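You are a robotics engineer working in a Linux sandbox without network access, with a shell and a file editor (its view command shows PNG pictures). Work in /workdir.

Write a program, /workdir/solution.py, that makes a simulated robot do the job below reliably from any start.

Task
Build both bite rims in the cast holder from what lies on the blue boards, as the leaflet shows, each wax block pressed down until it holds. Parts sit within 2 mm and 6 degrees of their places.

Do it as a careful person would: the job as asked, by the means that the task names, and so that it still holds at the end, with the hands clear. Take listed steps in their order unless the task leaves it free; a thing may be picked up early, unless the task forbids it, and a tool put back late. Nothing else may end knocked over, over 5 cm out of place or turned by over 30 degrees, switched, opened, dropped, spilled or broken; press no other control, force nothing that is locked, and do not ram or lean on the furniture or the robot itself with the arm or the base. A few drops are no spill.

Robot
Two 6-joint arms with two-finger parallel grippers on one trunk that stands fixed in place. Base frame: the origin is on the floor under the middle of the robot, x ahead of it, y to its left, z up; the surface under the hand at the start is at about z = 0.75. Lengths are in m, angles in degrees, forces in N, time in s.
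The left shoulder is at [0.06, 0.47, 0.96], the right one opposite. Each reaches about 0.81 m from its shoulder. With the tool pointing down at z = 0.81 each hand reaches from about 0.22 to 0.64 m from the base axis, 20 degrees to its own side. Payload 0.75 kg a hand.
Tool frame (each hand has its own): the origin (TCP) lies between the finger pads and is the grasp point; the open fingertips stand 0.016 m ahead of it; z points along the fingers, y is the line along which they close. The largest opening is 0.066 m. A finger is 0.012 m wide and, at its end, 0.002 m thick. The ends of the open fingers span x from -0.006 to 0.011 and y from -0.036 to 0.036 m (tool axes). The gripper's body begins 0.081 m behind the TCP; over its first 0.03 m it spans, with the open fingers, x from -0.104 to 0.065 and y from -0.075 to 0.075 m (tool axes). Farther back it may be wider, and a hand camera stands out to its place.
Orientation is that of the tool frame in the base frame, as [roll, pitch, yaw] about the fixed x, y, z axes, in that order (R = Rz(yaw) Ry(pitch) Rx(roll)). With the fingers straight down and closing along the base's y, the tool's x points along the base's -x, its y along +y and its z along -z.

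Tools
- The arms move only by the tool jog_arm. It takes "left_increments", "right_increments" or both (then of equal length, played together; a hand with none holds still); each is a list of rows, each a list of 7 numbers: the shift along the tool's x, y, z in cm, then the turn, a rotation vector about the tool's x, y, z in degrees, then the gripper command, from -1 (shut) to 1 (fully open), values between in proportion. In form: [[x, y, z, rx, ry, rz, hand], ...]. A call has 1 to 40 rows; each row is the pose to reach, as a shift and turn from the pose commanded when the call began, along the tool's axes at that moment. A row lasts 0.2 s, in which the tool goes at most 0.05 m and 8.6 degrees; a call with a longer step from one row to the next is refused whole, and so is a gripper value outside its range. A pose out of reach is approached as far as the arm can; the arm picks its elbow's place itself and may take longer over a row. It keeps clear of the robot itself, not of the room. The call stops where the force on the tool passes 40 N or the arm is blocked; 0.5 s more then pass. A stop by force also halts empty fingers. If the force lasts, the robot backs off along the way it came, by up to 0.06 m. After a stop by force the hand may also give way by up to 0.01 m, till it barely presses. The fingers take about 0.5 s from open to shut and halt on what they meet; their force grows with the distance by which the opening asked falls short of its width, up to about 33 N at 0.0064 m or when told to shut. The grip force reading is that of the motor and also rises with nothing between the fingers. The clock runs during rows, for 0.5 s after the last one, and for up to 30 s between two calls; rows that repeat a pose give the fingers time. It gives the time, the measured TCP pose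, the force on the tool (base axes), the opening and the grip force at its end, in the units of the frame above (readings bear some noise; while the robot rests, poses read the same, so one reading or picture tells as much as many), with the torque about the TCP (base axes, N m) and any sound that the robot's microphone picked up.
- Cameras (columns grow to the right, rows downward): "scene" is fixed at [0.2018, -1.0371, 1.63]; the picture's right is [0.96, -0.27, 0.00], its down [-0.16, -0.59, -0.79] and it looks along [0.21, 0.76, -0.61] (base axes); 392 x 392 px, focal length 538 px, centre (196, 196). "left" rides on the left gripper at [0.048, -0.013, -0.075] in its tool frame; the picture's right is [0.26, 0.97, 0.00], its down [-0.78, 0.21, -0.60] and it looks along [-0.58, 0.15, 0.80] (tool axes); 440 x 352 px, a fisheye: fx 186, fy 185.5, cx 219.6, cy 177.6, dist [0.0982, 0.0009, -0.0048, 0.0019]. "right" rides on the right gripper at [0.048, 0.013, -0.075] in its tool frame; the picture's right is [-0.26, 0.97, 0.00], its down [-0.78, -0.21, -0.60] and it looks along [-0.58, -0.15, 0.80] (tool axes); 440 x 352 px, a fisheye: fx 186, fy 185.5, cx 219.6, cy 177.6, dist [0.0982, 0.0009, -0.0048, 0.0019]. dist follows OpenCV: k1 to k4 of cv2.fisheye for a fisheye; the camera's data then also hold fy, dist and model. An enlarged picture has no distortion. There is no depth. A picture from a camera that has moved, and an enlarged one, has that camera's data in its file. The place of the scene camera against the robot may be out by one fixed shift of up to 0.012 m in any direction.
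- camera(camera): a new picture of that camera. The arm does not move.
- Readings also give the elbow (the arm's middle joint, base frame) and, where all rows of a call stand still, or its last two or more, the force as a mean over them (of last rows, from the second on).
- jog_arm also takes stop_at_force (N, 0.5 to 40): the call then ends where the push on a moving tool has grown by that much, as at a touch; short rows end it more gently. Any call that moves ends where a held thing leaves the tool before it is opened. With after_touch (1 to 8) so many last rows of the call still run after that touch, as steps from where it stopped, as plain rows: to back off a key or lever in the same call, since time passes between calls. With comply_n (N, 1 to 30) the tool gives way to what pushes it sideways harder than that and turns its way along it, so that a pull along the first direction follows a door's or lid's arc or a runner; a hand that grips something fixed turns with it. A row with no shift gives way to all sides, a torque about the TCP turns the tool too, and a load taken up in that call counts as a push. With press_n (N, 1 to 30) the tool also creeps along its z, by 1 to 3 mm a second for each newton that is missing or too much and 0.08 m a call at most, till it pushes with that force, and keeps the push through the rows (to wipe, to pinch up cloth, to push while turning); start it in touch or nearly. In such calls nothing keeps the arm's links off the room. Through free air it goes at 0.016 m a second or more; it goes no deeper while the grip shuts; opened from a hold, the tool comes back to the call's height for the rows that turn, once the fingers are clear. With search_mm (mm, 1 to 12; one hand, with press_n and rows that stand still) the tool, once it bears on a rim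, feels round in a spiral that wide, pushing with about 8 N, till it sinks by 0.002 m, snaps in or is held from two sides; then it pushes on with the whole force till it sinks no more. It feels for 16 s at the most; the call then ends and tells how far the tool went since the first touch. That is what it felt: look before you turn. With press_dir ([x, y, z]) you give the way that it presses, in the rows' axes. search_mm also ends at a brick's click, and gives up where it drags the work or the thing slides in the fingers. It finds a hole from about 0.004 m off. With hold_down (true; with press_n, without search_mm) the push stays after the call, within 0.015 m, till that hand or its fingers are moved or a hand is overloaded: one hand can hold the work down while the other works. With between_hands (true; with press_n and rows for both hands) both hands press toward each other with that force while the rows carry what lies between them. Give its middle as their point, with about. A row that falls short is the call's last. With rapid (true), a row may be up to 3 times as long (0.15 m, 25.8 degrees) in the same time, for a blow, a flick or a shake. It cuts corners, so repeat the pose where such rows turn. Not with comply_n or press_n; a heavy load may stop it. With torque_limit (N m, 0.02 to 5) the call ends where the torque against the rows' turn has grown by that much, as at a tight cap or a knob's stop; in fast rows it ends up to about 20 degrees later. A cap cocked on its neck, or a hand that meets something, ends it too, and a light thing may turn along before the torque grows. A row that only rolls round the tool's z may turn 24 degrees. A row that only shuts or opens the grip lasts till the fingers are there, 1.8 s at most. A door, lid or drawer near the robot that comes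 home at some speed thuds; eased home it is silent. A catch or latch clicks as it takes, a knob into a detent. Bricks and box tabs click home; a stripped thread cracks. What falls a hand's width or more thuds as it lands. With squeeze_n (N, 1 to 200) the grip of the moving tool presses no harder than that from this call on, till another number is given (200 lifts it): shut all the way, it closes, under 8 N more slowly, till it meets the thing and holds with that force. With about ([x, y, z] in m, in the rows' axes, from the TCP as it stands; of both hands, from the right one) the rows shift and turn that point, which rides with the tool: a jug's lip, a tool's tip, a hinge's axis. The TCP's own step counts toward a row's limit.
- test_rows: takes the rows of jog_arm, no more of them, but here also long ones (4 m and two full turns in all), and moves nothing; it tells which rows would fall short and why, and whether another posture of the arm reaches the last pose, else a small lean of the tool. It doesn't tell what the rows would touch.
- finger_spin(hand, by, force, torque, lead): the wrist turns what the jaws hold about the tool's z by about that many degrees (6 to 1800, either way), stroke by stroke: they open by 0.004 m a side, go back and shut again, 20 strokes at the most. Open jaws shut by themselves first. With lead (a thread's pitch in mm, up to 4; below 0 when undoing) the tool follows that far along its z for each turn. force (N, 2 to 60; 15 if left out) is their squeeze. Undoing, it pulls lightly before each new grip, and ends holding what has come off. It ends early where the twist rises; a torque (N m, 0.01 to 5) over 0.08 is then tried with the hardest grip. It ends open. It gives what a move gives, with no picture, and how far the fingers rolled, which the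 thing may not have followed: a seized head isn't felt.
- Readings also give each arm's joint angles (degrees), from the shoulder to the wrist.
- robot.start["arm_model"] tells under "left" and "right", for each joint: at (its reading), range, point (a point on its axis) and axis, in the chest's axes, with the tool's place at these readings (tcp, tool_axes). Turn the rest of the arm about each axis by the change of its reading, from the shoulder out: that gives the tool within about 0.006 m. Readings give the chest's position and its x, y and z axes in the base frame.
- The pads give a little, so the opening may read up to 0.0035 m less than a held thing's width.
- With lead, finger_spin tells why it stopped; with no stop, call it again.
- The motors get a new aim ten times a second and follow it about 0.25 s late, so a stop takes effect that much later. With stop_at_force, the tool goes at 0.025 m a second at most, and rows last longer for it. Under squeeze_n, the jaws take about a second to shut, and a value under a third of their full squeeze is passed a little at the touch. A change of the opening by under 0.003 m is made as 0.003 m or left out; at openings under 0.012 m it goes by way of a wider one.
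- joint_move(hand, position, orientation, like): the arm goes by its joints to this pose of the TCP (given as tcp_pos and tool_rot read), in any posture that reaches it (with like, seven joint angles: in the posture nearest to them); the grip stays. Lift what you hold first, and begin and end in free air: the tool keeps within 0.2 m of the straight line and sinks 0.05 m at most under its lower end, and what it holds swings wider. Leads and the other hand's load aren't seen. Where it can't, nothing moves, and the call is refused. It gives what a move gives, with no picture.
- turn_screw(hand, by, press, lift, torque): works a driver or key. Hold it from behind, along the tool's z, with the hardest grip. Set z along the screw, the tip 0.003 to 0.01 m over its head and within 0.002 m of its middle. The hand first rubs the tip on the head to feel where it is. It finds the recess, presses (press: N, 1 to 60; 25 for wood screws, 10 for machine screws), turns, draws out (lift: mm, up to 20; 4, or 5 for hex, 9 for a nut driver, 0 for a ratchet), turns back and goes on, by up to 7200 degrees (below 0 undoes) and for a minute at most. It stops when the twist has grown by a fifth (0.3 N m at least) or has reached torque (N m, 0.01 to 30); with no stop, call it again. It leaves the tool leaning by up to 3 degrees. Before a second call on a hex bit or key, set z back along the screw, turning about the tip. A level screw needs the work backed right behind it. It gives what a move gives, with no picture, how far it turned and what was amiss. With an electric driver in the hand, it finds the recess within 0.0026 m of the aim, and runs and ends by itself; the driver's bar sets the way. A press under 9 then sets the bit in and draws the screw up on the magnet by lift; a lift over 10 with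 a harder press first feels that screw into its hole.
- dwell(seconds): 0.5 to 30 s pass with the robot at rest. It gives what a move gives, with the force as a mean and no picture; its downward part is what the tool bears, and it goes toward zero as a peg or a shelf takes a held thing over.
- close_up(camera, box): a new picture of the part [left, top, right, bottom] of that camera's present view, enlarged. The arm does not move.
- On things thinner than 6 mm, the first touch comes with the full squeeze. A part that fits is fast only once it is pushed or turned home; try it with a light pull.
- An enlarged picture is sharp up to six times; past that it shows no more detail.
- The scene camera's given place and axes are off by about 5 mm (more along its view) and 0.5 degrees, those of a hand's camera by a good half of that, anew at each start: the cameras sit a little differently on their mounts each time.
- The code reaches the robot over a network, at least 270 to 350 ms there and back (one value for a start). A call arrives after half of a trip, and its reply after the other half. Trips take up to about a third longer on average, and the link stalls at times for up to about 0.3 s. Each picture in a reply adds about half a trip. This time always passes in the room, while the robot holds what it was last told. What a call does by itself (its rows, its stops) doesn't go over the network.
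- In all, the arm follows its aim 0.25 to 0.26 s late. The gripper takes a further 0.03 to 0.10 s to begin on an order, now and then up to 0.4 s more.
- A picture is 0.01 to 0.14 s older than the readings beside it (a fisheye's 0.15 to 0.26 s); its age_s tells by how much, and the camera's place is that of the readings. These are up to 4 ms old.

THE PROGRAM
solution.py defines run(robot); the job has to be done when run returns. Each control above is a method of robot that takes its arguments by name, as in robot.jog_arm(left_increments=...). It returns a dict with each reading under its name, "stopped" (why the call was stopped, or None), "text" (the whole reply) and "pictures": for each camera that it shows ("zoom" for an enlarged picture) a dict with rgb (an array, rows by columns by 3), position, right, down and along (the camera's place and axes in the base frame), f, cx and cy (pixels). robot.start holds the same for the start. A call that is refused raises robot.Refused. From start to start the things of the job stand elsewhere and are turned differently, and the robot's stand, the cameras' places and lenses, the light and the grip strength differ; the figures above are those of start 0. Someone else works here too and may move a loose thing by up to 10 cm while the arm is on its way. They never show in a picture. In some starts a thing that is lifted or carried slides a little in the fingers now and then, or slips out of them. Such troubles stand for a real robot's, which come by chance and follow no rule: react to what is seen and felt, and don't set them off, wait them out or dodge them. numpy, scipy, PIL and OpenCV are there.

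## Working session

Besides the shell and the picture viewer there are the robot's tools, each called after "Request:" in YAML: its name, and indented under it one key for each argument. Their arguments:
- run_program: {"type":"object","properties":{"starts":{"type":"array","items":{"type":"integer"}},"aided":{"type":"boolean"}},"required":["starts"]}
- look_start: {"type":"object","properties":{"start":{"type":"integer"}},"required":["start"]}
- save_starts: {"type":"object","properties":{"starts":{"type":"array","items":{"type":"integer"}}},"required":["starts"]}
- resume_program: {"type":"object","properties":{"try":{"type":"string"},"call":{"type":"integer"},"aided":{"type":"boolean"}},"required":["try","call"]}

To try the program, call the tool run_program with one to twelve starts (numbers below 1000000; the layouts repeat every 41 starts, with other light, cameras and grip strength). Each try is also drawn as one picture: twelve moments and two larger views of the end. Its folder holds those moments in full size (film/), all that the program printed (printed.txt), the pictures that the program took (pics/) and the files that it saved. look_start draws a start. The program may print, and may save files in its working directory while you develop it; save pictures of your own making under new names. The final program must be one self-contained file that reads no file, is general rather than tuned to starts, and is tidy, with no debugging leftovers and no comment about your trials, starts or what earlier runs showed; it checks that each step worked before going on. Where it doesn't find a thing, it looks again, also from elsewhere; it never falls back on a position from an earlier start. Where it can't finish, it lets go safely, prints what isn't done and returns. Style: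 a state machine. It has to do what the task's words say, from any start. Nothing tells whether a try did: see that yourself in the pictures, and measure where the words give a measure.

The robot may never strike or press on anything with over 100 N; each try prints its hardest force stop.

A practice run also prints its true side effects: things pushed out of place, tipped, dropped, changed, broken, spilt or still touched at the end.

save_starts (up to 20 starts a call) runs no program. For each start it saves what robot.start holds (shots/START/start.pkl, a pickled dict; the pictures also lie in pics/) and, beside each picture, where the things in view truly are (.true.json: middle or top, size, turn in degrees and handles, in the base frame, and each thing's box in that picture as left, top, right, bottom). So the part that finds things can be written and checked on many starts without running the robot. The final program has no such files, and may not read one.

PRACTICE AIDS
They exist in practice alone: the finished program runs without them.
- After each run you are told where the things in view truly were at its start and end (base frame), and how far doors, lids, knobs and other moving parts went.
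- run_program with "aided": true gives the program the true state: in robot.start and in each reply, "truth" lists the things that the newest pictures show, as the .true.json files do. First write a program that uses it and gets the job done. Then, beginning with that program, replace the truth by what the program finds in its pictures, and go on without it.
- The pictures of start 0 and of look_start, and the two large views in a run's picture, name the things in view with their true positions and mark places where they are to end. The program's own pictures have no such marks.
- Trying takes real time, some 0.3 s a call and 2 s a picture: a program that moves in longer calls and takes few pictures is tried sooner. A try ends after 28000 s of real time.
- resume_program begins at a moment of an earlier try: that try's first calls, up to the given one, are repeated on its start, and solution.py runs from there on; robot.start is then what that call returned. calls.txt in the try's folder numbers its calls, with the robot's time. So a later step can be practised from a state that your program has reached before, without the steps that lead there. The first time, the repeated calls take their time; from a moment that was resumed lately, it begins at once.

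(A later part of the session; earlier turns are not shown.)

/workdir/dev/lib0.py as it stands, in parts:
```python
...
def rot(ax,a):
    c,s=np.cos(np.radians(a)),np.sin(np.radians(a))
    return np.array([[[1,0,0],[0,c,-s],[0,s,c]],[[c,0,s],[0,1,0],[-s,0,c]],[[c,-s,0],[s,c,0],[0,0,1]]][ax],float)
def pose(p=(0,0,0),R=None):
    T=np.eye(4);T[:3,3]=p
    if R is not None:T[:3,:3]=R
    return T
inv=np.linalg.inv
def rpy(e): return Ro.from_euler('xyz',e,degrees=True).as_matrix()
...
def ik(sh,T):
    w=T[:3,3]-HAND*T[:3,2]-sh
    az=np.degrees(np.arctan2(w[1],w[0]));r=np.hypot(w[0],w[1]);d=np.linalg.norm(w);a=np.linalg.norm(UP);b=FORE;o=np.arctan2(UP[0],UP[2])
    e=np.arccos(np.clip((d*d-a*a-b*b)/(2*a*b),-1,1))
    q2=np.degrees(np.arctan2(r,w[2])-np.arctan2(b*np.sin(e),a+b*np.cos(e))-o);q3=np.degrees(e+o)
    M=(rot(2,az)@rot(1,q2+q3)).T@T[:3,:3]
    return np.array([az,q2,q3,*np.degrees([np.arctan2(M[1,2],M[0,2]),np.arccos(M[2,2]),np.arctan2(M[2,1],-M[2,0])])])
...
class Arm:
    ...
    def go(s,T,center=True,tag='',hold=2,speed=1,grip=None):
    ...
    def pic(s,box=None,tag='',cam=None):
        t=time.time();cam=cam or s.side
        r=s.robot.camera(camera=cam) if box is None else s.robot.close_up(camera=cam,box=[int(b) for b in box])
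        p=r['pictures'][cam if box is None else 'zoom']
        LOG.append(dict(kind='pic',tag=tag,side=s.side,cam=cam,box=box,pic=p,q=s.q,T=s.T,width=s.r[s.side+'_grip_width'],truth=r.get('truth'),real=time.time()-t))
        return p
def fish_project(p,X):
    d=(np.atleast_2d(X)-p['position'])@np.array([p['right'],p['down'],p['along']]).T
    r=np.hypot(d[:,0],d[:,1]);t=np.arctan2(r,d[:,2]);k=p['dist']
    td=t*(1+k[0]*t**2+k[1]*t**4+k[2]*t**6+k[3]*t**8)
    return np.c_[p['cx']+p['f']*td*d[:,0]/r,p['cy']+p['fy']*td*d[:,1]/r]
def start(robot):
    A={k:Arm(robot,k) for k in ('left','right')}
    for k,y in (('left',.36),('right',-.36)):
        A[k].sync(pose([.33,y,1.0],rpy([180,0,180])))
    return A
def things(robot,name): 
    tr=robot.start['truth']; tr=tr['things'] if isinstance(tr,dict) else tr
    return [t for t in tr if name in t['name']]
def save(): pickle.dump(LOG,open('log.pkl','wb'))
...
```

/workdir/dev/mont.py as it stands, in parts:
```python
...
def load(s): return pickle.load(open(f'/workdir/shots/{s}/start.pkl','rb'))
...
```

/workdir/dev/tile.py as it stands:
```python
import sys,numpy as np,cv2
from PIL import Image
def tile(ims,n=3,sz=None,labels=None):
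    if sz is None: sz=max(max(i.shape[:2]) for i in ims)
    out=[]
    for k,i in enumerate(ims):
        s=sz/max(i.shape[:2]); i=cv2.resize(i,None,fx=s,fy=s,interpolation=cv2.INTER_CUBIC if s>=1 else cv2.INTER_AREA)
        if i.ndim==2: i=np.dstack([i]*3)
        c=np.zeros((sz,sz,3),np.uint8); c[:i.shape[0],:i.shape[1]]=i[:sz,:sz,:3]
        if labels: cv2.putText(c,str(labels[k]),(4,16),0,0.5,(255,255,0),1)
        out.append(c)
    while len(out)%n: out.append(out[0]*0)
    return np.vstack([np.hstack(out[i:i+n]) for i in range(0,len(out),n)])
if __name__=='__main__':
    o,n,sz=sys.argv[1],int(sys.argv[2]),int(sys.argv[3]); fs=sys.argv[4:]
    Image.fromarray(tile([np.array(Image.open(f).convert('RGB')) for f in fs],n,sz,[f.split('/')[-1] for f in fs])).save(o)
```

View /workdir/view/a.png

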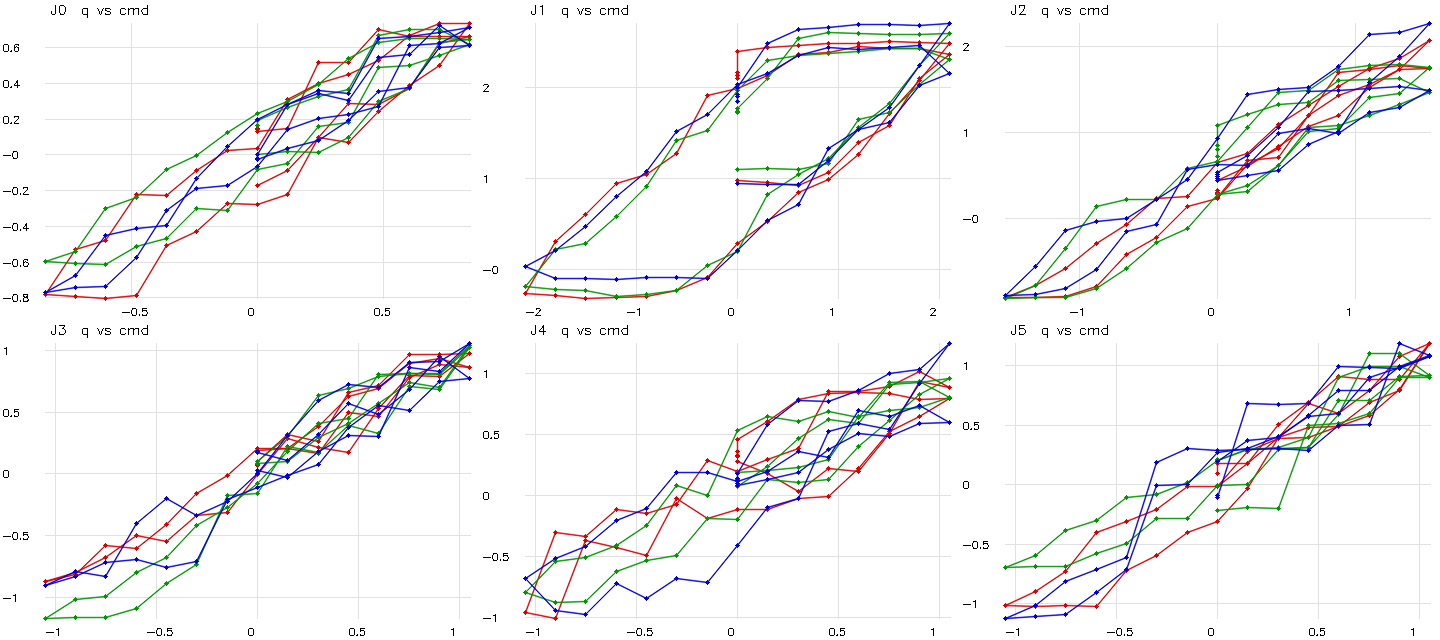

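```bash
cd /workdir; cat > dev/exp4.py <<'E'
def camT(side):
    s=-1 if side=='left' else 1
    al=np.array([-.58,-s*.15,.8]);al/=np.linalg.norm(al);ri=np.array([-s*.26,.97,0]);ri-=al*(ri@al);ri/=np.linalg.norm(ri)
    return pose([.048,s*.013,-.075],np.c_[ri,np.cross(al,ri),al])
HULL=np.array([[0,.036,.016],[0,-.036,.016]]+[[x,y,z] for x,y in((.065,.075),(.065,-.075),(-.104,.04),(-.104,-.04)) for z in(-.081,-.12)])
def look(a,X,az,el,dist,zmin=.80):
    d=-np.array([np.cos(np.radians(az))*np.cos(np.radians(el)),np.sin(np.radians(az))*np.cos(np.radians(el)),np.sin(np.radians(el))])
    u=np.cross(d,[0.3,1,0.01]);u/=np.linalg.norm(u);best=None
    for r in range(0,360,10):
        C=pose(X-d*dist,np.c_[u,np.cross(d,u),d]@rot(2,r)@rot(0,-8));T=C@inv(camT(a.side));q=ik(a.sh,T)
        H=HULL@T[:3,:3].T+T[:3,3]
        if q[2]<40 or q[2]>140 or abs(q[5])>165 or not 10<q[4]<120 or abs(q[3])>100 or H[:,2].min()<zmin or H[:,0].max()>.66 or T[2,2]>-.5: continue
        c=np.abs(q-a.q).max()-1500*min(H[:,2].min(),.83)
        if best is None or c<best[0]: best=(c,T)
    return best and best[1]
def travel(a,T):
    up=a.T.copy();up[2,3]+=.06;V=T.copy();V[2,3]+=.06
    a.go(up,center=False,hold=0);a.go(V,center=False,hold=0);a.go(T)
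def run(robot):
  try:
    A=start(robot);k=int(robot.start['left_tcp_pos'][0]*1e4)
    jobs={3196:[('left','mint'),('left','upper base')],3780:[('right','yellow lower'),('right','lower base')],3597:[('left','curved'),('left','red'),('left','holder')]}[k]
    for side,name in jobs:
        a=A[side];t=things(robot,name)[0];X=np.array(t['centre'])
        views=[(0,90)]+[(t['yaw']+z,e) for z,e in ((0,50),(45,45),(90,40),(135,45),(180,50),(225,45),(270,40),(315,45),(90,22),(270,22),(0,25))]
        if name in('red','holder'): views=views[:1]+views[2:9:2]
        for az,el in views:
            T=None
            for dist in (.135,.15,.18,.22):
                T=look(a,X,az,el,dist)
                if T is not None:break
            if T is None: continue
            travel(a,T);p=a.pic(tag=name+' fish');uv=fish_project(p,X)[0];h=186*(max(t['size'])*.6/dist+.09)
            a.pic([uv[0]-h,uv[1]-h,uv[0]+h,uv[1]+h],tag=name)
            if name=='holder' and el==90:
                for dx,dy in((-.044,0),(.044,0)):
                    uv=fish_project(p,X+rot(2,t['yaw'])@[dx,dy,0])[0];a.pic([uv[0]-65,uv[1]-65,uv[0]+65,uv[1]+65],tag=name)
    if k==3597:
        a=A['left'];travel(a,pose([.52,.12,.93],rpy([180,0,180])));p=a.pic(tag='leaf')
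        for x in (110,165,220):
            for y in (190,245,290): a.pic([x,y,x+60,y+60],tag='leaf')
  finally: save()
E
cat dev/lib0.py dev/exp4.py > solution.py
```

```text
(no output)
```

Request:
run_program:
  starts: [12,14,15]
  aided: true

```text
start 12: the program ran to its end; ended at 178 s after 103 calls; force stops 0; side effects: none; picture: runs/008_start12/film.png
truly, at the start (base frame, m): twin cast holder middle [0.507, 0.027, 0.758], turned -88.0 degrees; mint upper jaw cast middle [0.494, 0.214, 0.769], turned 103.0 degrees; upper baseplate middle [0.352, 0.197, 0.763], turned 152.0 degrees; yellow lower jaw cast middle [0.379, -0.015, 0.766], turned -40.0 degrees; lower baseplate middle [0.422, -0.321, 0.759], turned -154.0 degrees; curved wax block middle [0.452, 0.426, 0.756], turned -39.0 degrees; straight red wax block middle [0.324, 0.102, 0.756], turned 2.0 degrees; straight red wax block middle [0.407, 0.08, 0.756], turned -19.0 degrees; straight pink wax block middle [0.366, -0.122, 0.756], turned 80.0 degrees; straight pink wax block middle [0.338, -0.218, 0.756], turned -147.0 degrees; left bite rim board middle [0.415, 0.25, 0.754], turned -90.0 degrees; right bite rim board middle [0.515, -0.215, 0.754], turned -101.0 degrees; brass flame snuffer middle [0.577, 0.192, 0.756], turned -100.0 degrees
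truly, at the end (base frame, m): twin cast holder middle [0.507, 0.027, 0.758], turned -88.0 degrees; mint upper jaw cast middle [0.494, 0.214, 0.769], turned 103.0 degrees; upper baseplate middle [0.352, 0.197, 0.763], turned 152.0 degrees; yellow lower jaw cast middle [0.379, -0.015, 0.766], turned -40.0 degrees; lower baseplate middle [0.422, -0.321, 0.759], turned -154.0 degrees; curved wax block middle [0.452, 0.426, 0.756], turned -39.0 degrees; straight red wax block middle [0.324, 0.102, 0.756], turned 2.0 degrees; straight red wax block middle [0.407, 0.08, 0.756], turned -19.0 degrees; straight pink wax block middle [0.366, -0.122, 0.756], turned 80.0 degrees; straight pink wax block middle [0.338, -0.218, 0.756], turned -147.0 degrees; left bite rim board middle [0.415, 0.25, 0.754], turned -90.0 degrees; brass flame snuffer middle [0.577, 0.192, 0.756], turned -100.0 degrees; green mixing bowl middle [0.63, 0.36, 0.788], turned -90.0 degrees; top bench drawer unit drawer middle [0.549, 0.35, 0.636], slid to 0.0 (shut 0.0, open 0.495); plaster mixing spatula middle [0.683, 0.241, 0.755], turned -28.0 degrees; kitchen scale tare button middle [0.594, 0.475, 0.769], slid to -0.0 (shut 0.0, open 0.002)
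truly, parts that move: kitchen scale tare button slides from 0 (shut) to 2 (open) mm: -0 at the start, -0 to -0 on the way, -0 at the end; top bench drawer unit drawer slides from 0 (shut) to 495 (open) mm: 0 at the start, 0 to 0 on the way, 0 at the end; articulator upper arm turns from 0 (shut) to 115 (open) degrees: -0 at the start, -0 to -0 on the way, -0 at the end

start 14: the program ran to its end; ended at 157 s after 90 calls; force stops 0; side effects: none; picture: runs/008_start14/film.png
truly, at the start (base frame, m): twin cast holder middle [0.542, 0.06, 0.758], turned 155.0 degrees; mint upper jaw cast middle [0.497, 0.416, 0.769], turned 7.0 degrees; upper baseplate middle [0.464, 0.28, 0.763], turned 59.0 degrees; yellow lower jaw cast middle [0.404, -0.1, 0.774], turned -57.0 degrees; lower baseplate middle [0.545, -0.218, 0.763], turned 113.0 degrees; curved wax block middle [0.35, 0.012, 0.756], turned 59.0 degrees; straight red wax block middle [0.387, 0.313, 0.764], turned 169.0 degrees; straight red wax block middle [0.404, 0.072, 0.756], turned 122.0 degrees; straight pink wax block middle [0.331, -0.195, 0.756], turned -71.0 degrees; straight pink wax block middle [0.464, -0.316, 0.756], turned -43.0 degrees; left bite rim board middle [0.443, 0.323, 0.754], turned -90.0 degrees; brass flame snuffer middle [0.577, 0.242, 0.756], turned -100.0 degrees; right bite rim board middle [0.463, -0.146, 0.754], turned -92.0 degrees; plaster mixing spatula middle [0.683, 0.291, 0.755], turned -28.0 degrees; green mixing bowl middle [0.63, 0.41, 0.788], turned -90.0 degrees
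truly, at the end (base frame, m): twin cast holder middle [0.542, 0.06, 0.758], turned 155.0 degrees; mint upper jaw cast middle [0.497, 0.416, 0.769], turned 7.0 degrees; upper baseplate middle [0.464, 0.28, 0.763], turned 59.0 degrees; yellow lower jaw cast middle [0.404, -0.1, 0.774], turned -57.0 degrees; lower baseplate middle [0.545, -0.218, 0.763], turned 113.0 degrees; curved wax block middle [0.35, 0.012, 0.756], turned 59.0 degrees; straight red wax block middle [0.387, 0.313, 0.764], turned 169.0 degrees; straight red wax block middle [0.404, 0.072, 0.756], turned 122.0 degrees; straight pink wax block middle [0.331, -0.195, 0.756], turned -71.0 degrees; straight pink wax block middle [0.464, -0.316, 0.756], turned -43.0 degrees; right bite rim board middle [0.463, -0.146, 0.754], turned -92.0 degrees; black phone middle [0.763, -0.13, 0.829], turned -46.0 degrees; left bite rim board middle [0.443, 0.323, 0.754], turned -90.0 degrees; grey phone stand middle [0.759, -0.241, 0.766], turned -96.0 degrees; pair of casts in bite middle [0.846, -0.186, 0.78], turned -14.0 degrees; brass flame snuffer middle [0.577, 0.242, 0.756], turned -100.0 degrees
truly, parts that move: top bench drawer unit drawer slides from 0 (shut) to 495 (open) mm: 0 at the start, 0 to 0 on the way, 0 at the end; tooth case lid turns from 0 (shut) to 150 (open) degrees: -0 at the start, -0 to -0 on the way, -0 at the end

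start 15: the program ran to its end; ended at 187 s after 110 calls; force stops 0; side effects: none; picture: runs/008_start15/film.png
truly, at the start (base frame, m): twin cast holder middle [0.543, 0.028, 0.758], turned -92.0 degrees; mint upper jaw cast middle [0.485, 0.372, 0.769], turned -177.0 degrees; upper baseplate middle [0.337, -0.037, 0.755], turned 68.0 degrees; yellow lower jaw cast middle [0.48, -0.348, 0.766], turned -10.0 degrees; lower baseplate middle [0.431, -0.041, 0.755], turned -28.0 degrees; curved wax block middle [0.398, 0.235, 0.764], turned -57.0 degrees; straight red wax block middle [0.305, 0.247, 0.756], turned 25.0 degrees; straight red wax block middle [0.363, 0.414, 0.756], turned 51.0 degrees; straight pink wax block middle [0.546, -0.13, 0.756], turned -52.0 degrees; straight pink wax block middle [0.426, -0.266, 0.764], turned -43.0 degrees; left bite rim board middle [0.434, 0.275, 0.754], turned -93.0 degrees; right bite rim board middle [0.395, -0.199, 0.754], turned -88.0 degrees; brass flame snuffer middle [0.577, 0.192, 0.756], turned -100.0 degrees; green mixing bowl middle [0.63, 0.36, 0.788], turned -90.0 degrees; plaster mixing spatula middle [0.683, 0.241, 0.755], turned -28.0 degrees; kitchen scale tare button middle [0.594, 0.475, 0.769], slid to -0.0 (shut 0.0, open 0.002)
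truly, at the end (base frame, m): twin cast holder middle [0.543, 0.028, 0.758], turned -92.0 degrees; mint upper jaw cast middle [0.485, 0.372, 0.769], turned -177.0 degrees; upper baseplate middle [0.337, -0.037, 0.755], turned 68.0 degrees; yellow lower jaw cast middle [0.48, -0.348, 0.766], turned -10.0 degrees; lower baseplate middle [0.431, -0.041, 0.755], turned -28.0 degrees; curved wax block middle [0.398, 0.235, 0.764], turned -57.0 degrees; straight red wax block middle [0.305, 0.247, 0.756], turned 25.0 degrees; straight red wax block middle [0.363, 0.414, 0.756], turned 51.0 degrees; straight pink wax block middle [0.546, -0.13, 0.756], turned -52.0 degrees; straight pink wax block middle [0.426, -0.266, 0.764], turned -43.0 degrees; brass flame snuffer middle [0.577, 0.192, 0.756], turned -100.0 degrees; left bite rim board middle [0.434, 0.275, 0.754], turned -93.0 degrees; plaster mixing spatula middle [0.683, 0.241, 0.755], turned -28.0 degrees; right bite rim board middle [0.395, -0.199, 0.754], turned -88.0 degrees; green mixing bowl middle [0.63, 0.36, 0.788], turned -90.0 degrees; water beaker middle [0.79, 0.33, 0.798], turned -90.0 degrees
truly, parts that move: kitchen scale tare button slides from 0 (shut) to 2 (open) mm: -0 at the start, -0 to -0 on the way, -0 at the end; articulator upper arm turns from 0 (shut) to 115 (open) degrees: -0 at the start, -0 to -0 on the way, -0 at the end; top bench drawer unit drawer slides from 0 (shut) to 495 (open) mm: 0 at the start, 0 to 0 on the way, 0 at the end
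```

```bash
cd /workdir; python3 - <<'E'
import sys; sys.path.insert(0,'dev')
from lib0 import *
from tile import tile
from PIL import Image
for s in (12,14,15):
    L=[l for l in pickle.load(open(f'runs/008_start{s}/log.pkl','rb')) if l['kind']=='pic' and l['box'] is not None]
    ims=[(i,l) for i,l in enumerate(L) if l['tag']!='leaf']
    print(s,len(ims))
    Image.fromarray(tile([l['pic']['rgb'] for i,l in ims],6,310,[i for i,l in ims])).save(f'view/p{s}.png')
E
```

```text
12 20
14 17
15 20
```

View /workdir/view/p12.png

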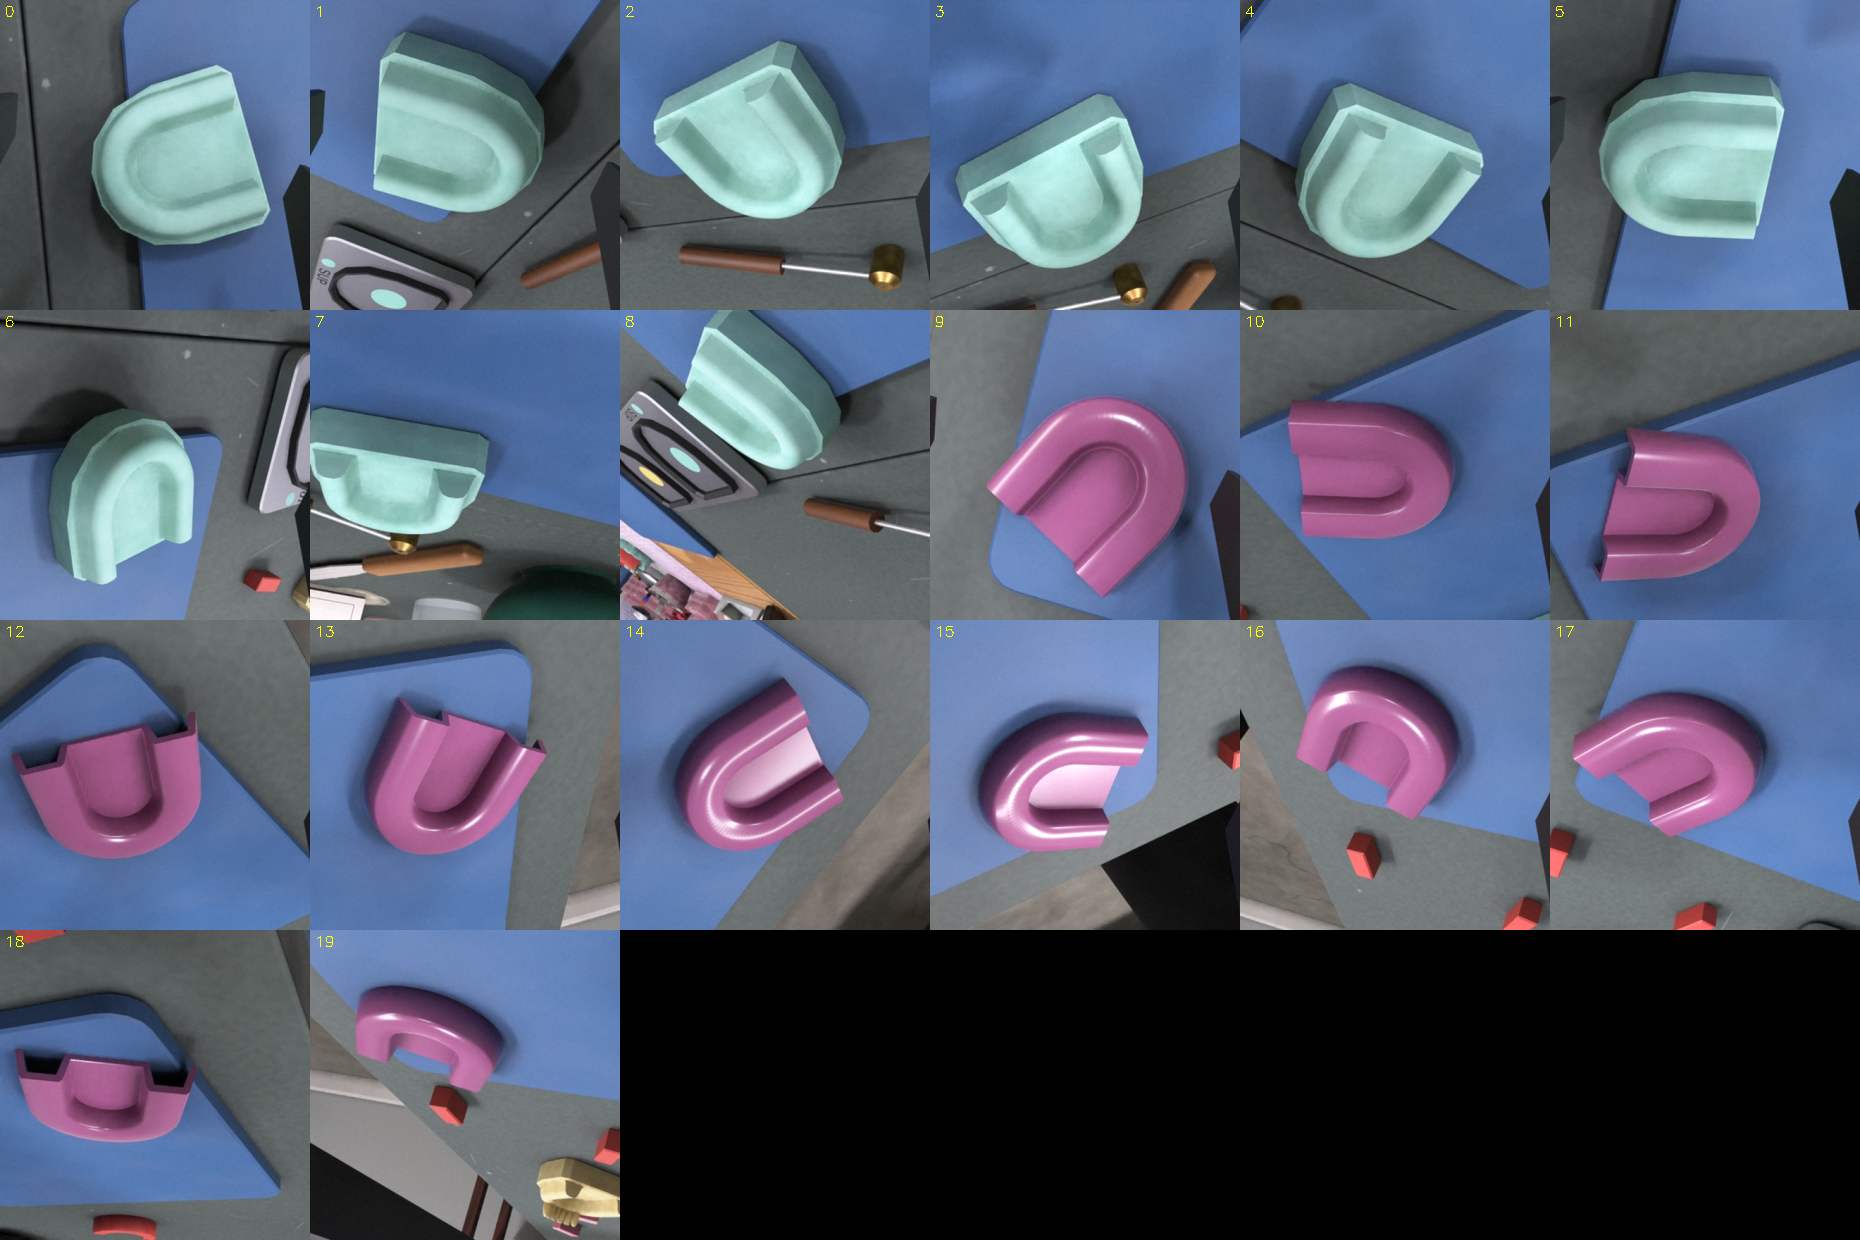

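View /workdir/view/p14.png

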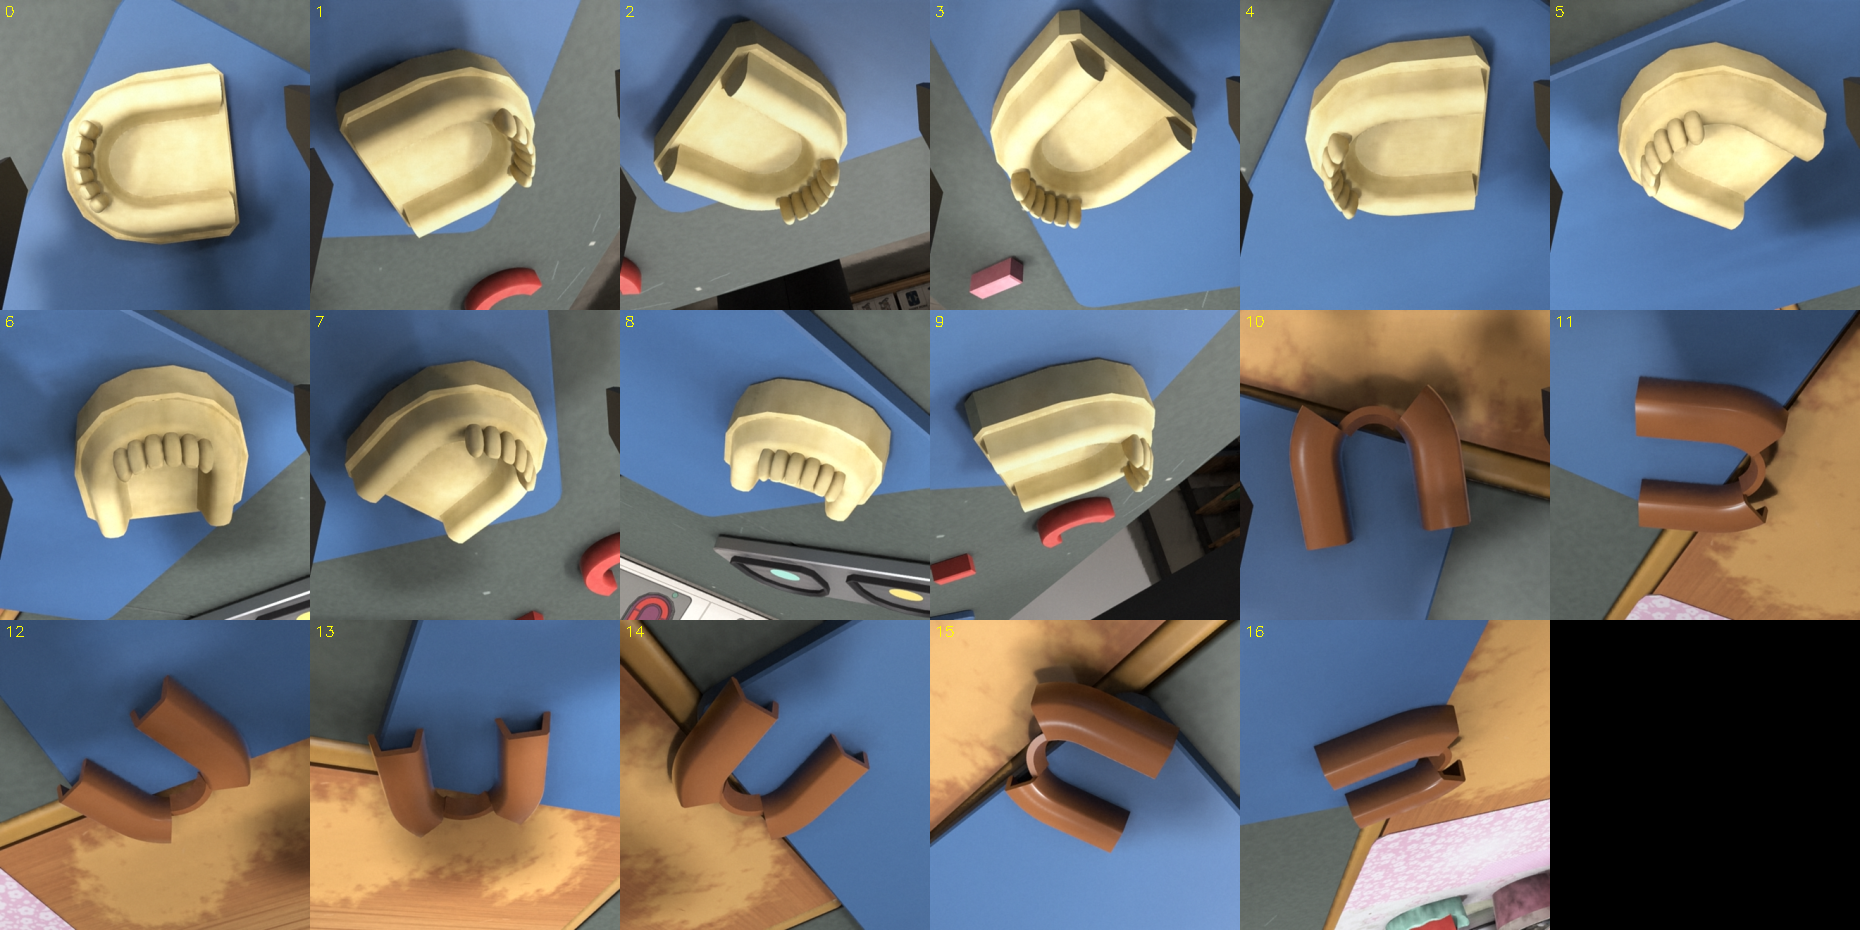

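View /workdir/view/p15.png

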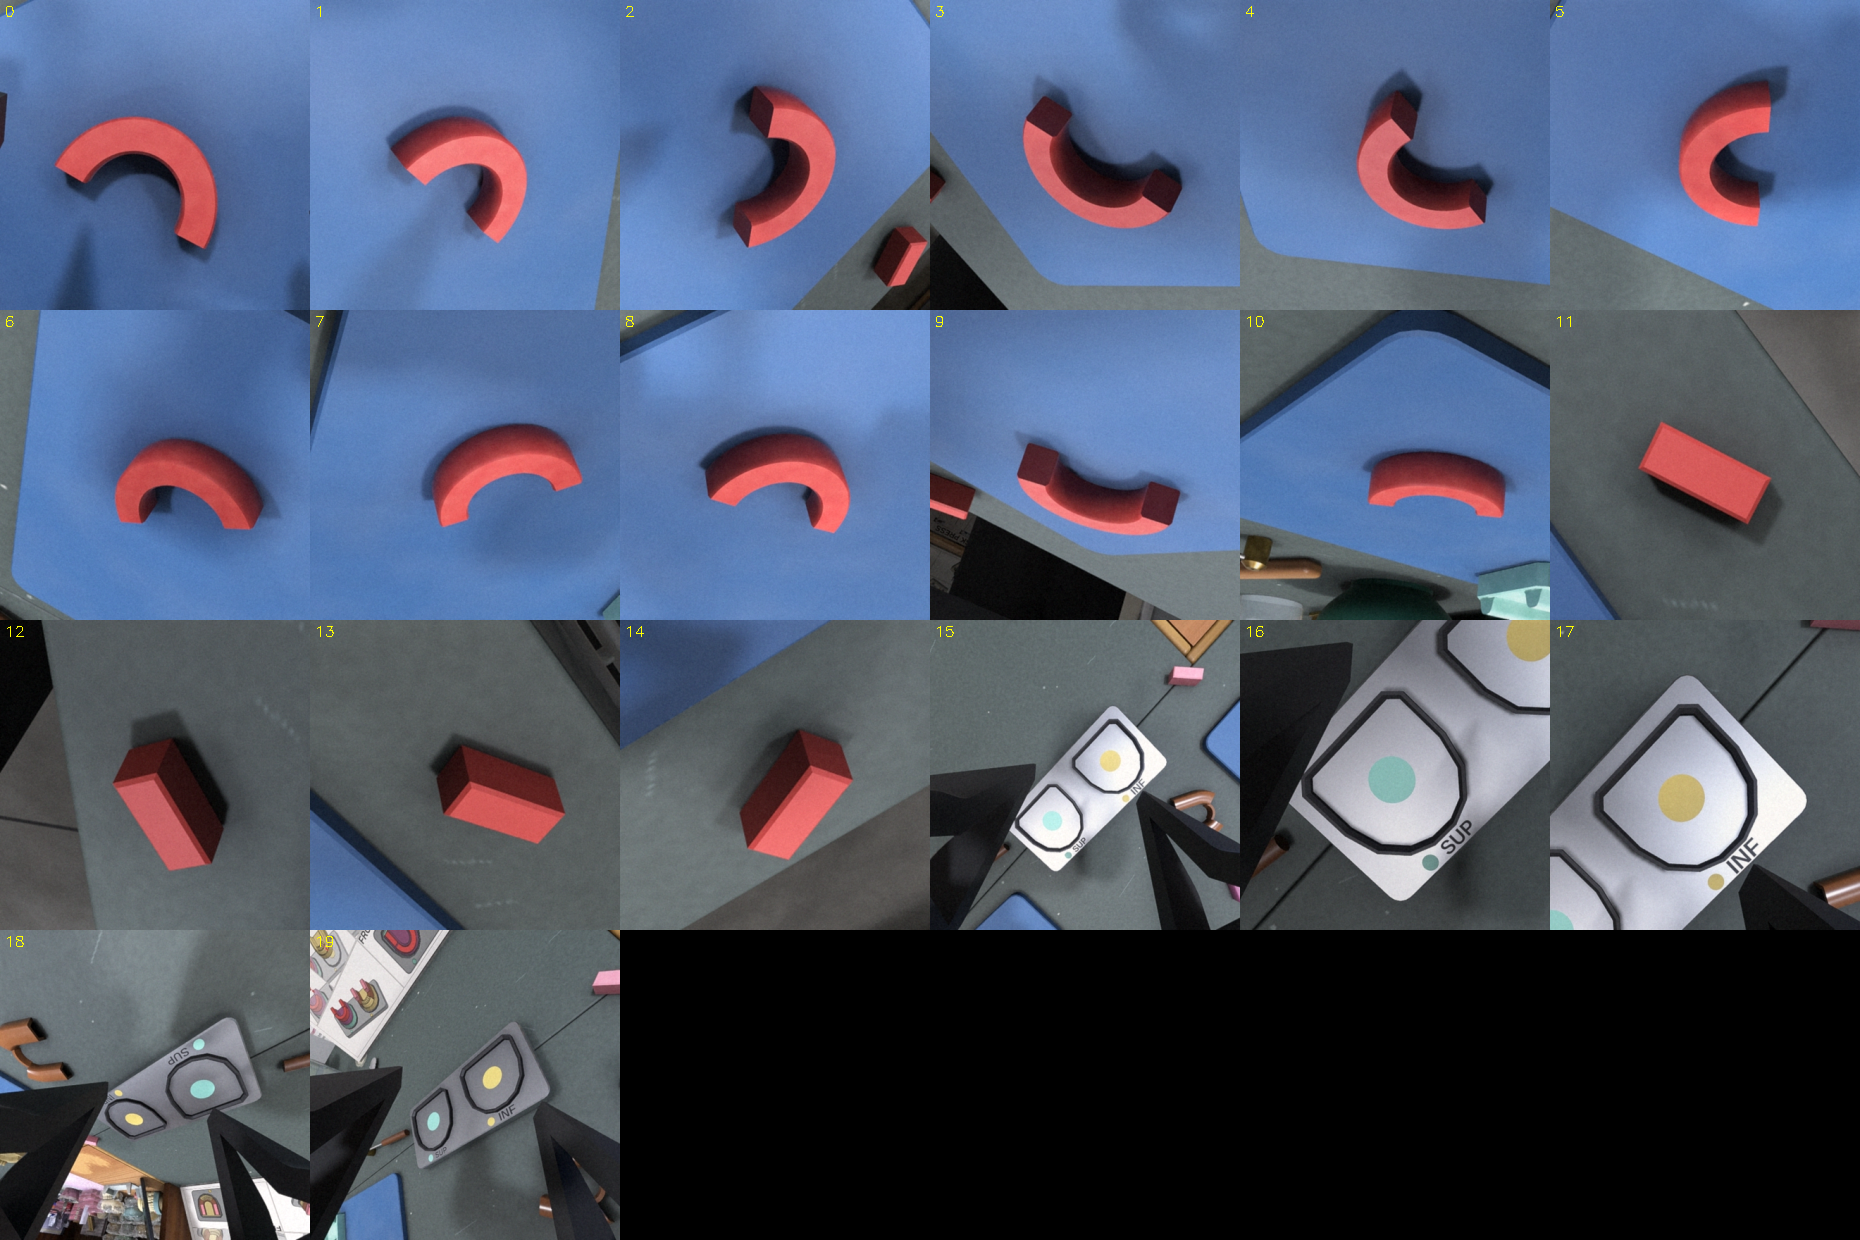

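```bash
cd /workdir; python3 - <<'E'
import sys; sys.path.insert(0,'dev')
from lib0 import *
from tile import tile
from PIL import Image
L=[l for l in pickle.load(open(f'runs/008_start15/log.pkl','rb')) if l['kind']=='pic' and l['tag']=='leaf']
Image.fromarray(tile([l['pic']['rgb'] for l in L],5,220,range(10))).save(f'view/a.png')
E
```

```text
(no output)
```

View /workdir/view/a.png

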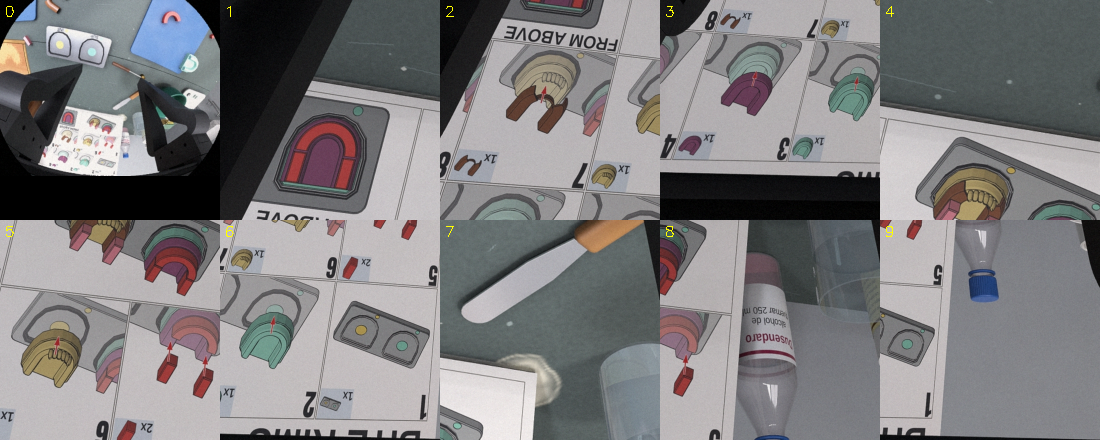

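```bash
cd /workdir; python3 - <<'E'
import numpy as np,cv2
from PIL import Image
im=np.array(Image.open('view/leaflet.png'));g=cv2.cvtColor(im,cv2.COLOR_RGB2GRAY).astype('f4')
from scipy.ndimage import map_coordinates as mc
def line(a,b):
    a,b=np.array(a,float),np.array(b,float);d=(b-a)/np.linalg.norm(b-a);n=np.array([d[1],-d[0]]);P=[]
    for t in np.linspace(.12,.88,40):
        p=a+(b-a)*t;s=np.arange(-10,10,.25);v=mc(g,[(p[1]+s*n[1]),(p[0]+s*n[0])],order=1);k=np.argmin(v[:np.argmax(np.gradient(v))+1]);P.append(p+s[k]*n)
    P=np.array(P);c=P.mean(0);u=np.linalg.svd(P-c)[2][1];return np.r_[u,-u@c]
C=[(873,997),(1466,986),(1468,1261),(887,1274)]
Ls=[line(C[i],C[(i+1)%4]) for i in range(4)]
K=np.array([np.cross(Ls[i-1],Ls[i]) for i in range(4)]);K=K[:,:2]/K[:,2:];print(K)
S=10;M=cv2.getPerspectiveTransform(np.float32(K),np.float32([[0,0],[176*S,0],[176*S,86*S],[0,86*S]]))
o=cv2.warpPerspective(im,M,(176*S,86*S),flags=cv2.INTER_CUBIC);Image.fromarray(o).save('view/above.png')
o=np.clip(o*1.5,0,255).astype('u1')
for x in range(-80,81,10): cv2.line(o,((x+88)*S,0),((x+88)*S,860),(255,255,0),1);cv2.putText(o,str(x),((x+88)*S+2,14),0,.5,(0,0,255))
for y in range(-40,41,10): cv2.line(o,(0,(43-y)*S),(1760,(43-y)*S),(255,255,0),1);cv2.putText(o,str(y),(2,(43-y)*S-2),0,.5,(0,0,255))
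Image.fromarray(o).save('view/a.png')
E
```

```text
[[ 874.06752129  997.64986676]
 [1464.11898101  986.56562664]
 [1464.18137676 1261.3876711 ]
 [ 888.81160771 1271.2589432 ]]
```

View /workdir/view/a.png

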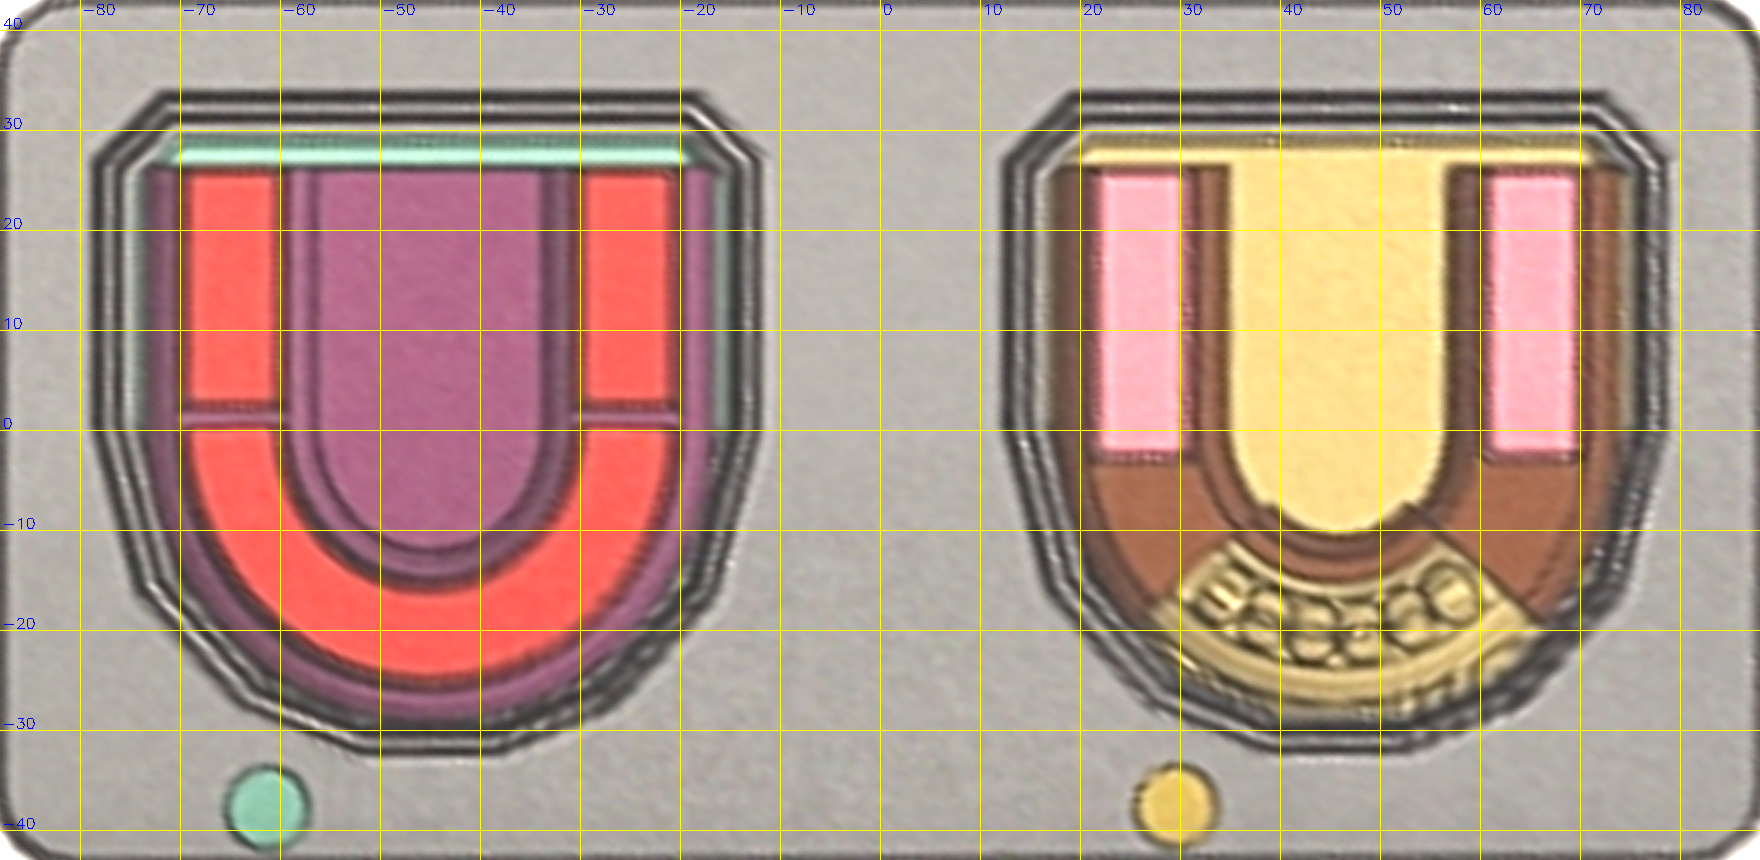

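```bash
cd /workdir; python3 - <<'E'
import sys; sys.path.insert(0,'dev')
from lib0 import *
from tile import tile
from PIL import Image
P=lambda r:[l['pic']['rgb'] for l in pickle.load(open(f'runs/{r}/log.pkl','rb')) if l['kind']=='pic' and l['box'] is not None]
a,b,c=P('008_start15'),P('008_start12'),P('008_start14')
g=lambda i:(255*(i/255.)**.6).astype('u1')
Image.fromarray(tile([g(a[16][100:400,0:300]),g(b[8][100:330,0:230]),g(c[8][260:440,130:310]),b[7][110:330,0:260],b[18][140:330,0:290],g(c[13][110:330,70:360]),g(a[13][150:340,170:370]),g(a[9][170:340,110:370]),c[10][90:350,50:330]],3,560)).save(f'view/a.png')
E
```

```text
(no output)
```

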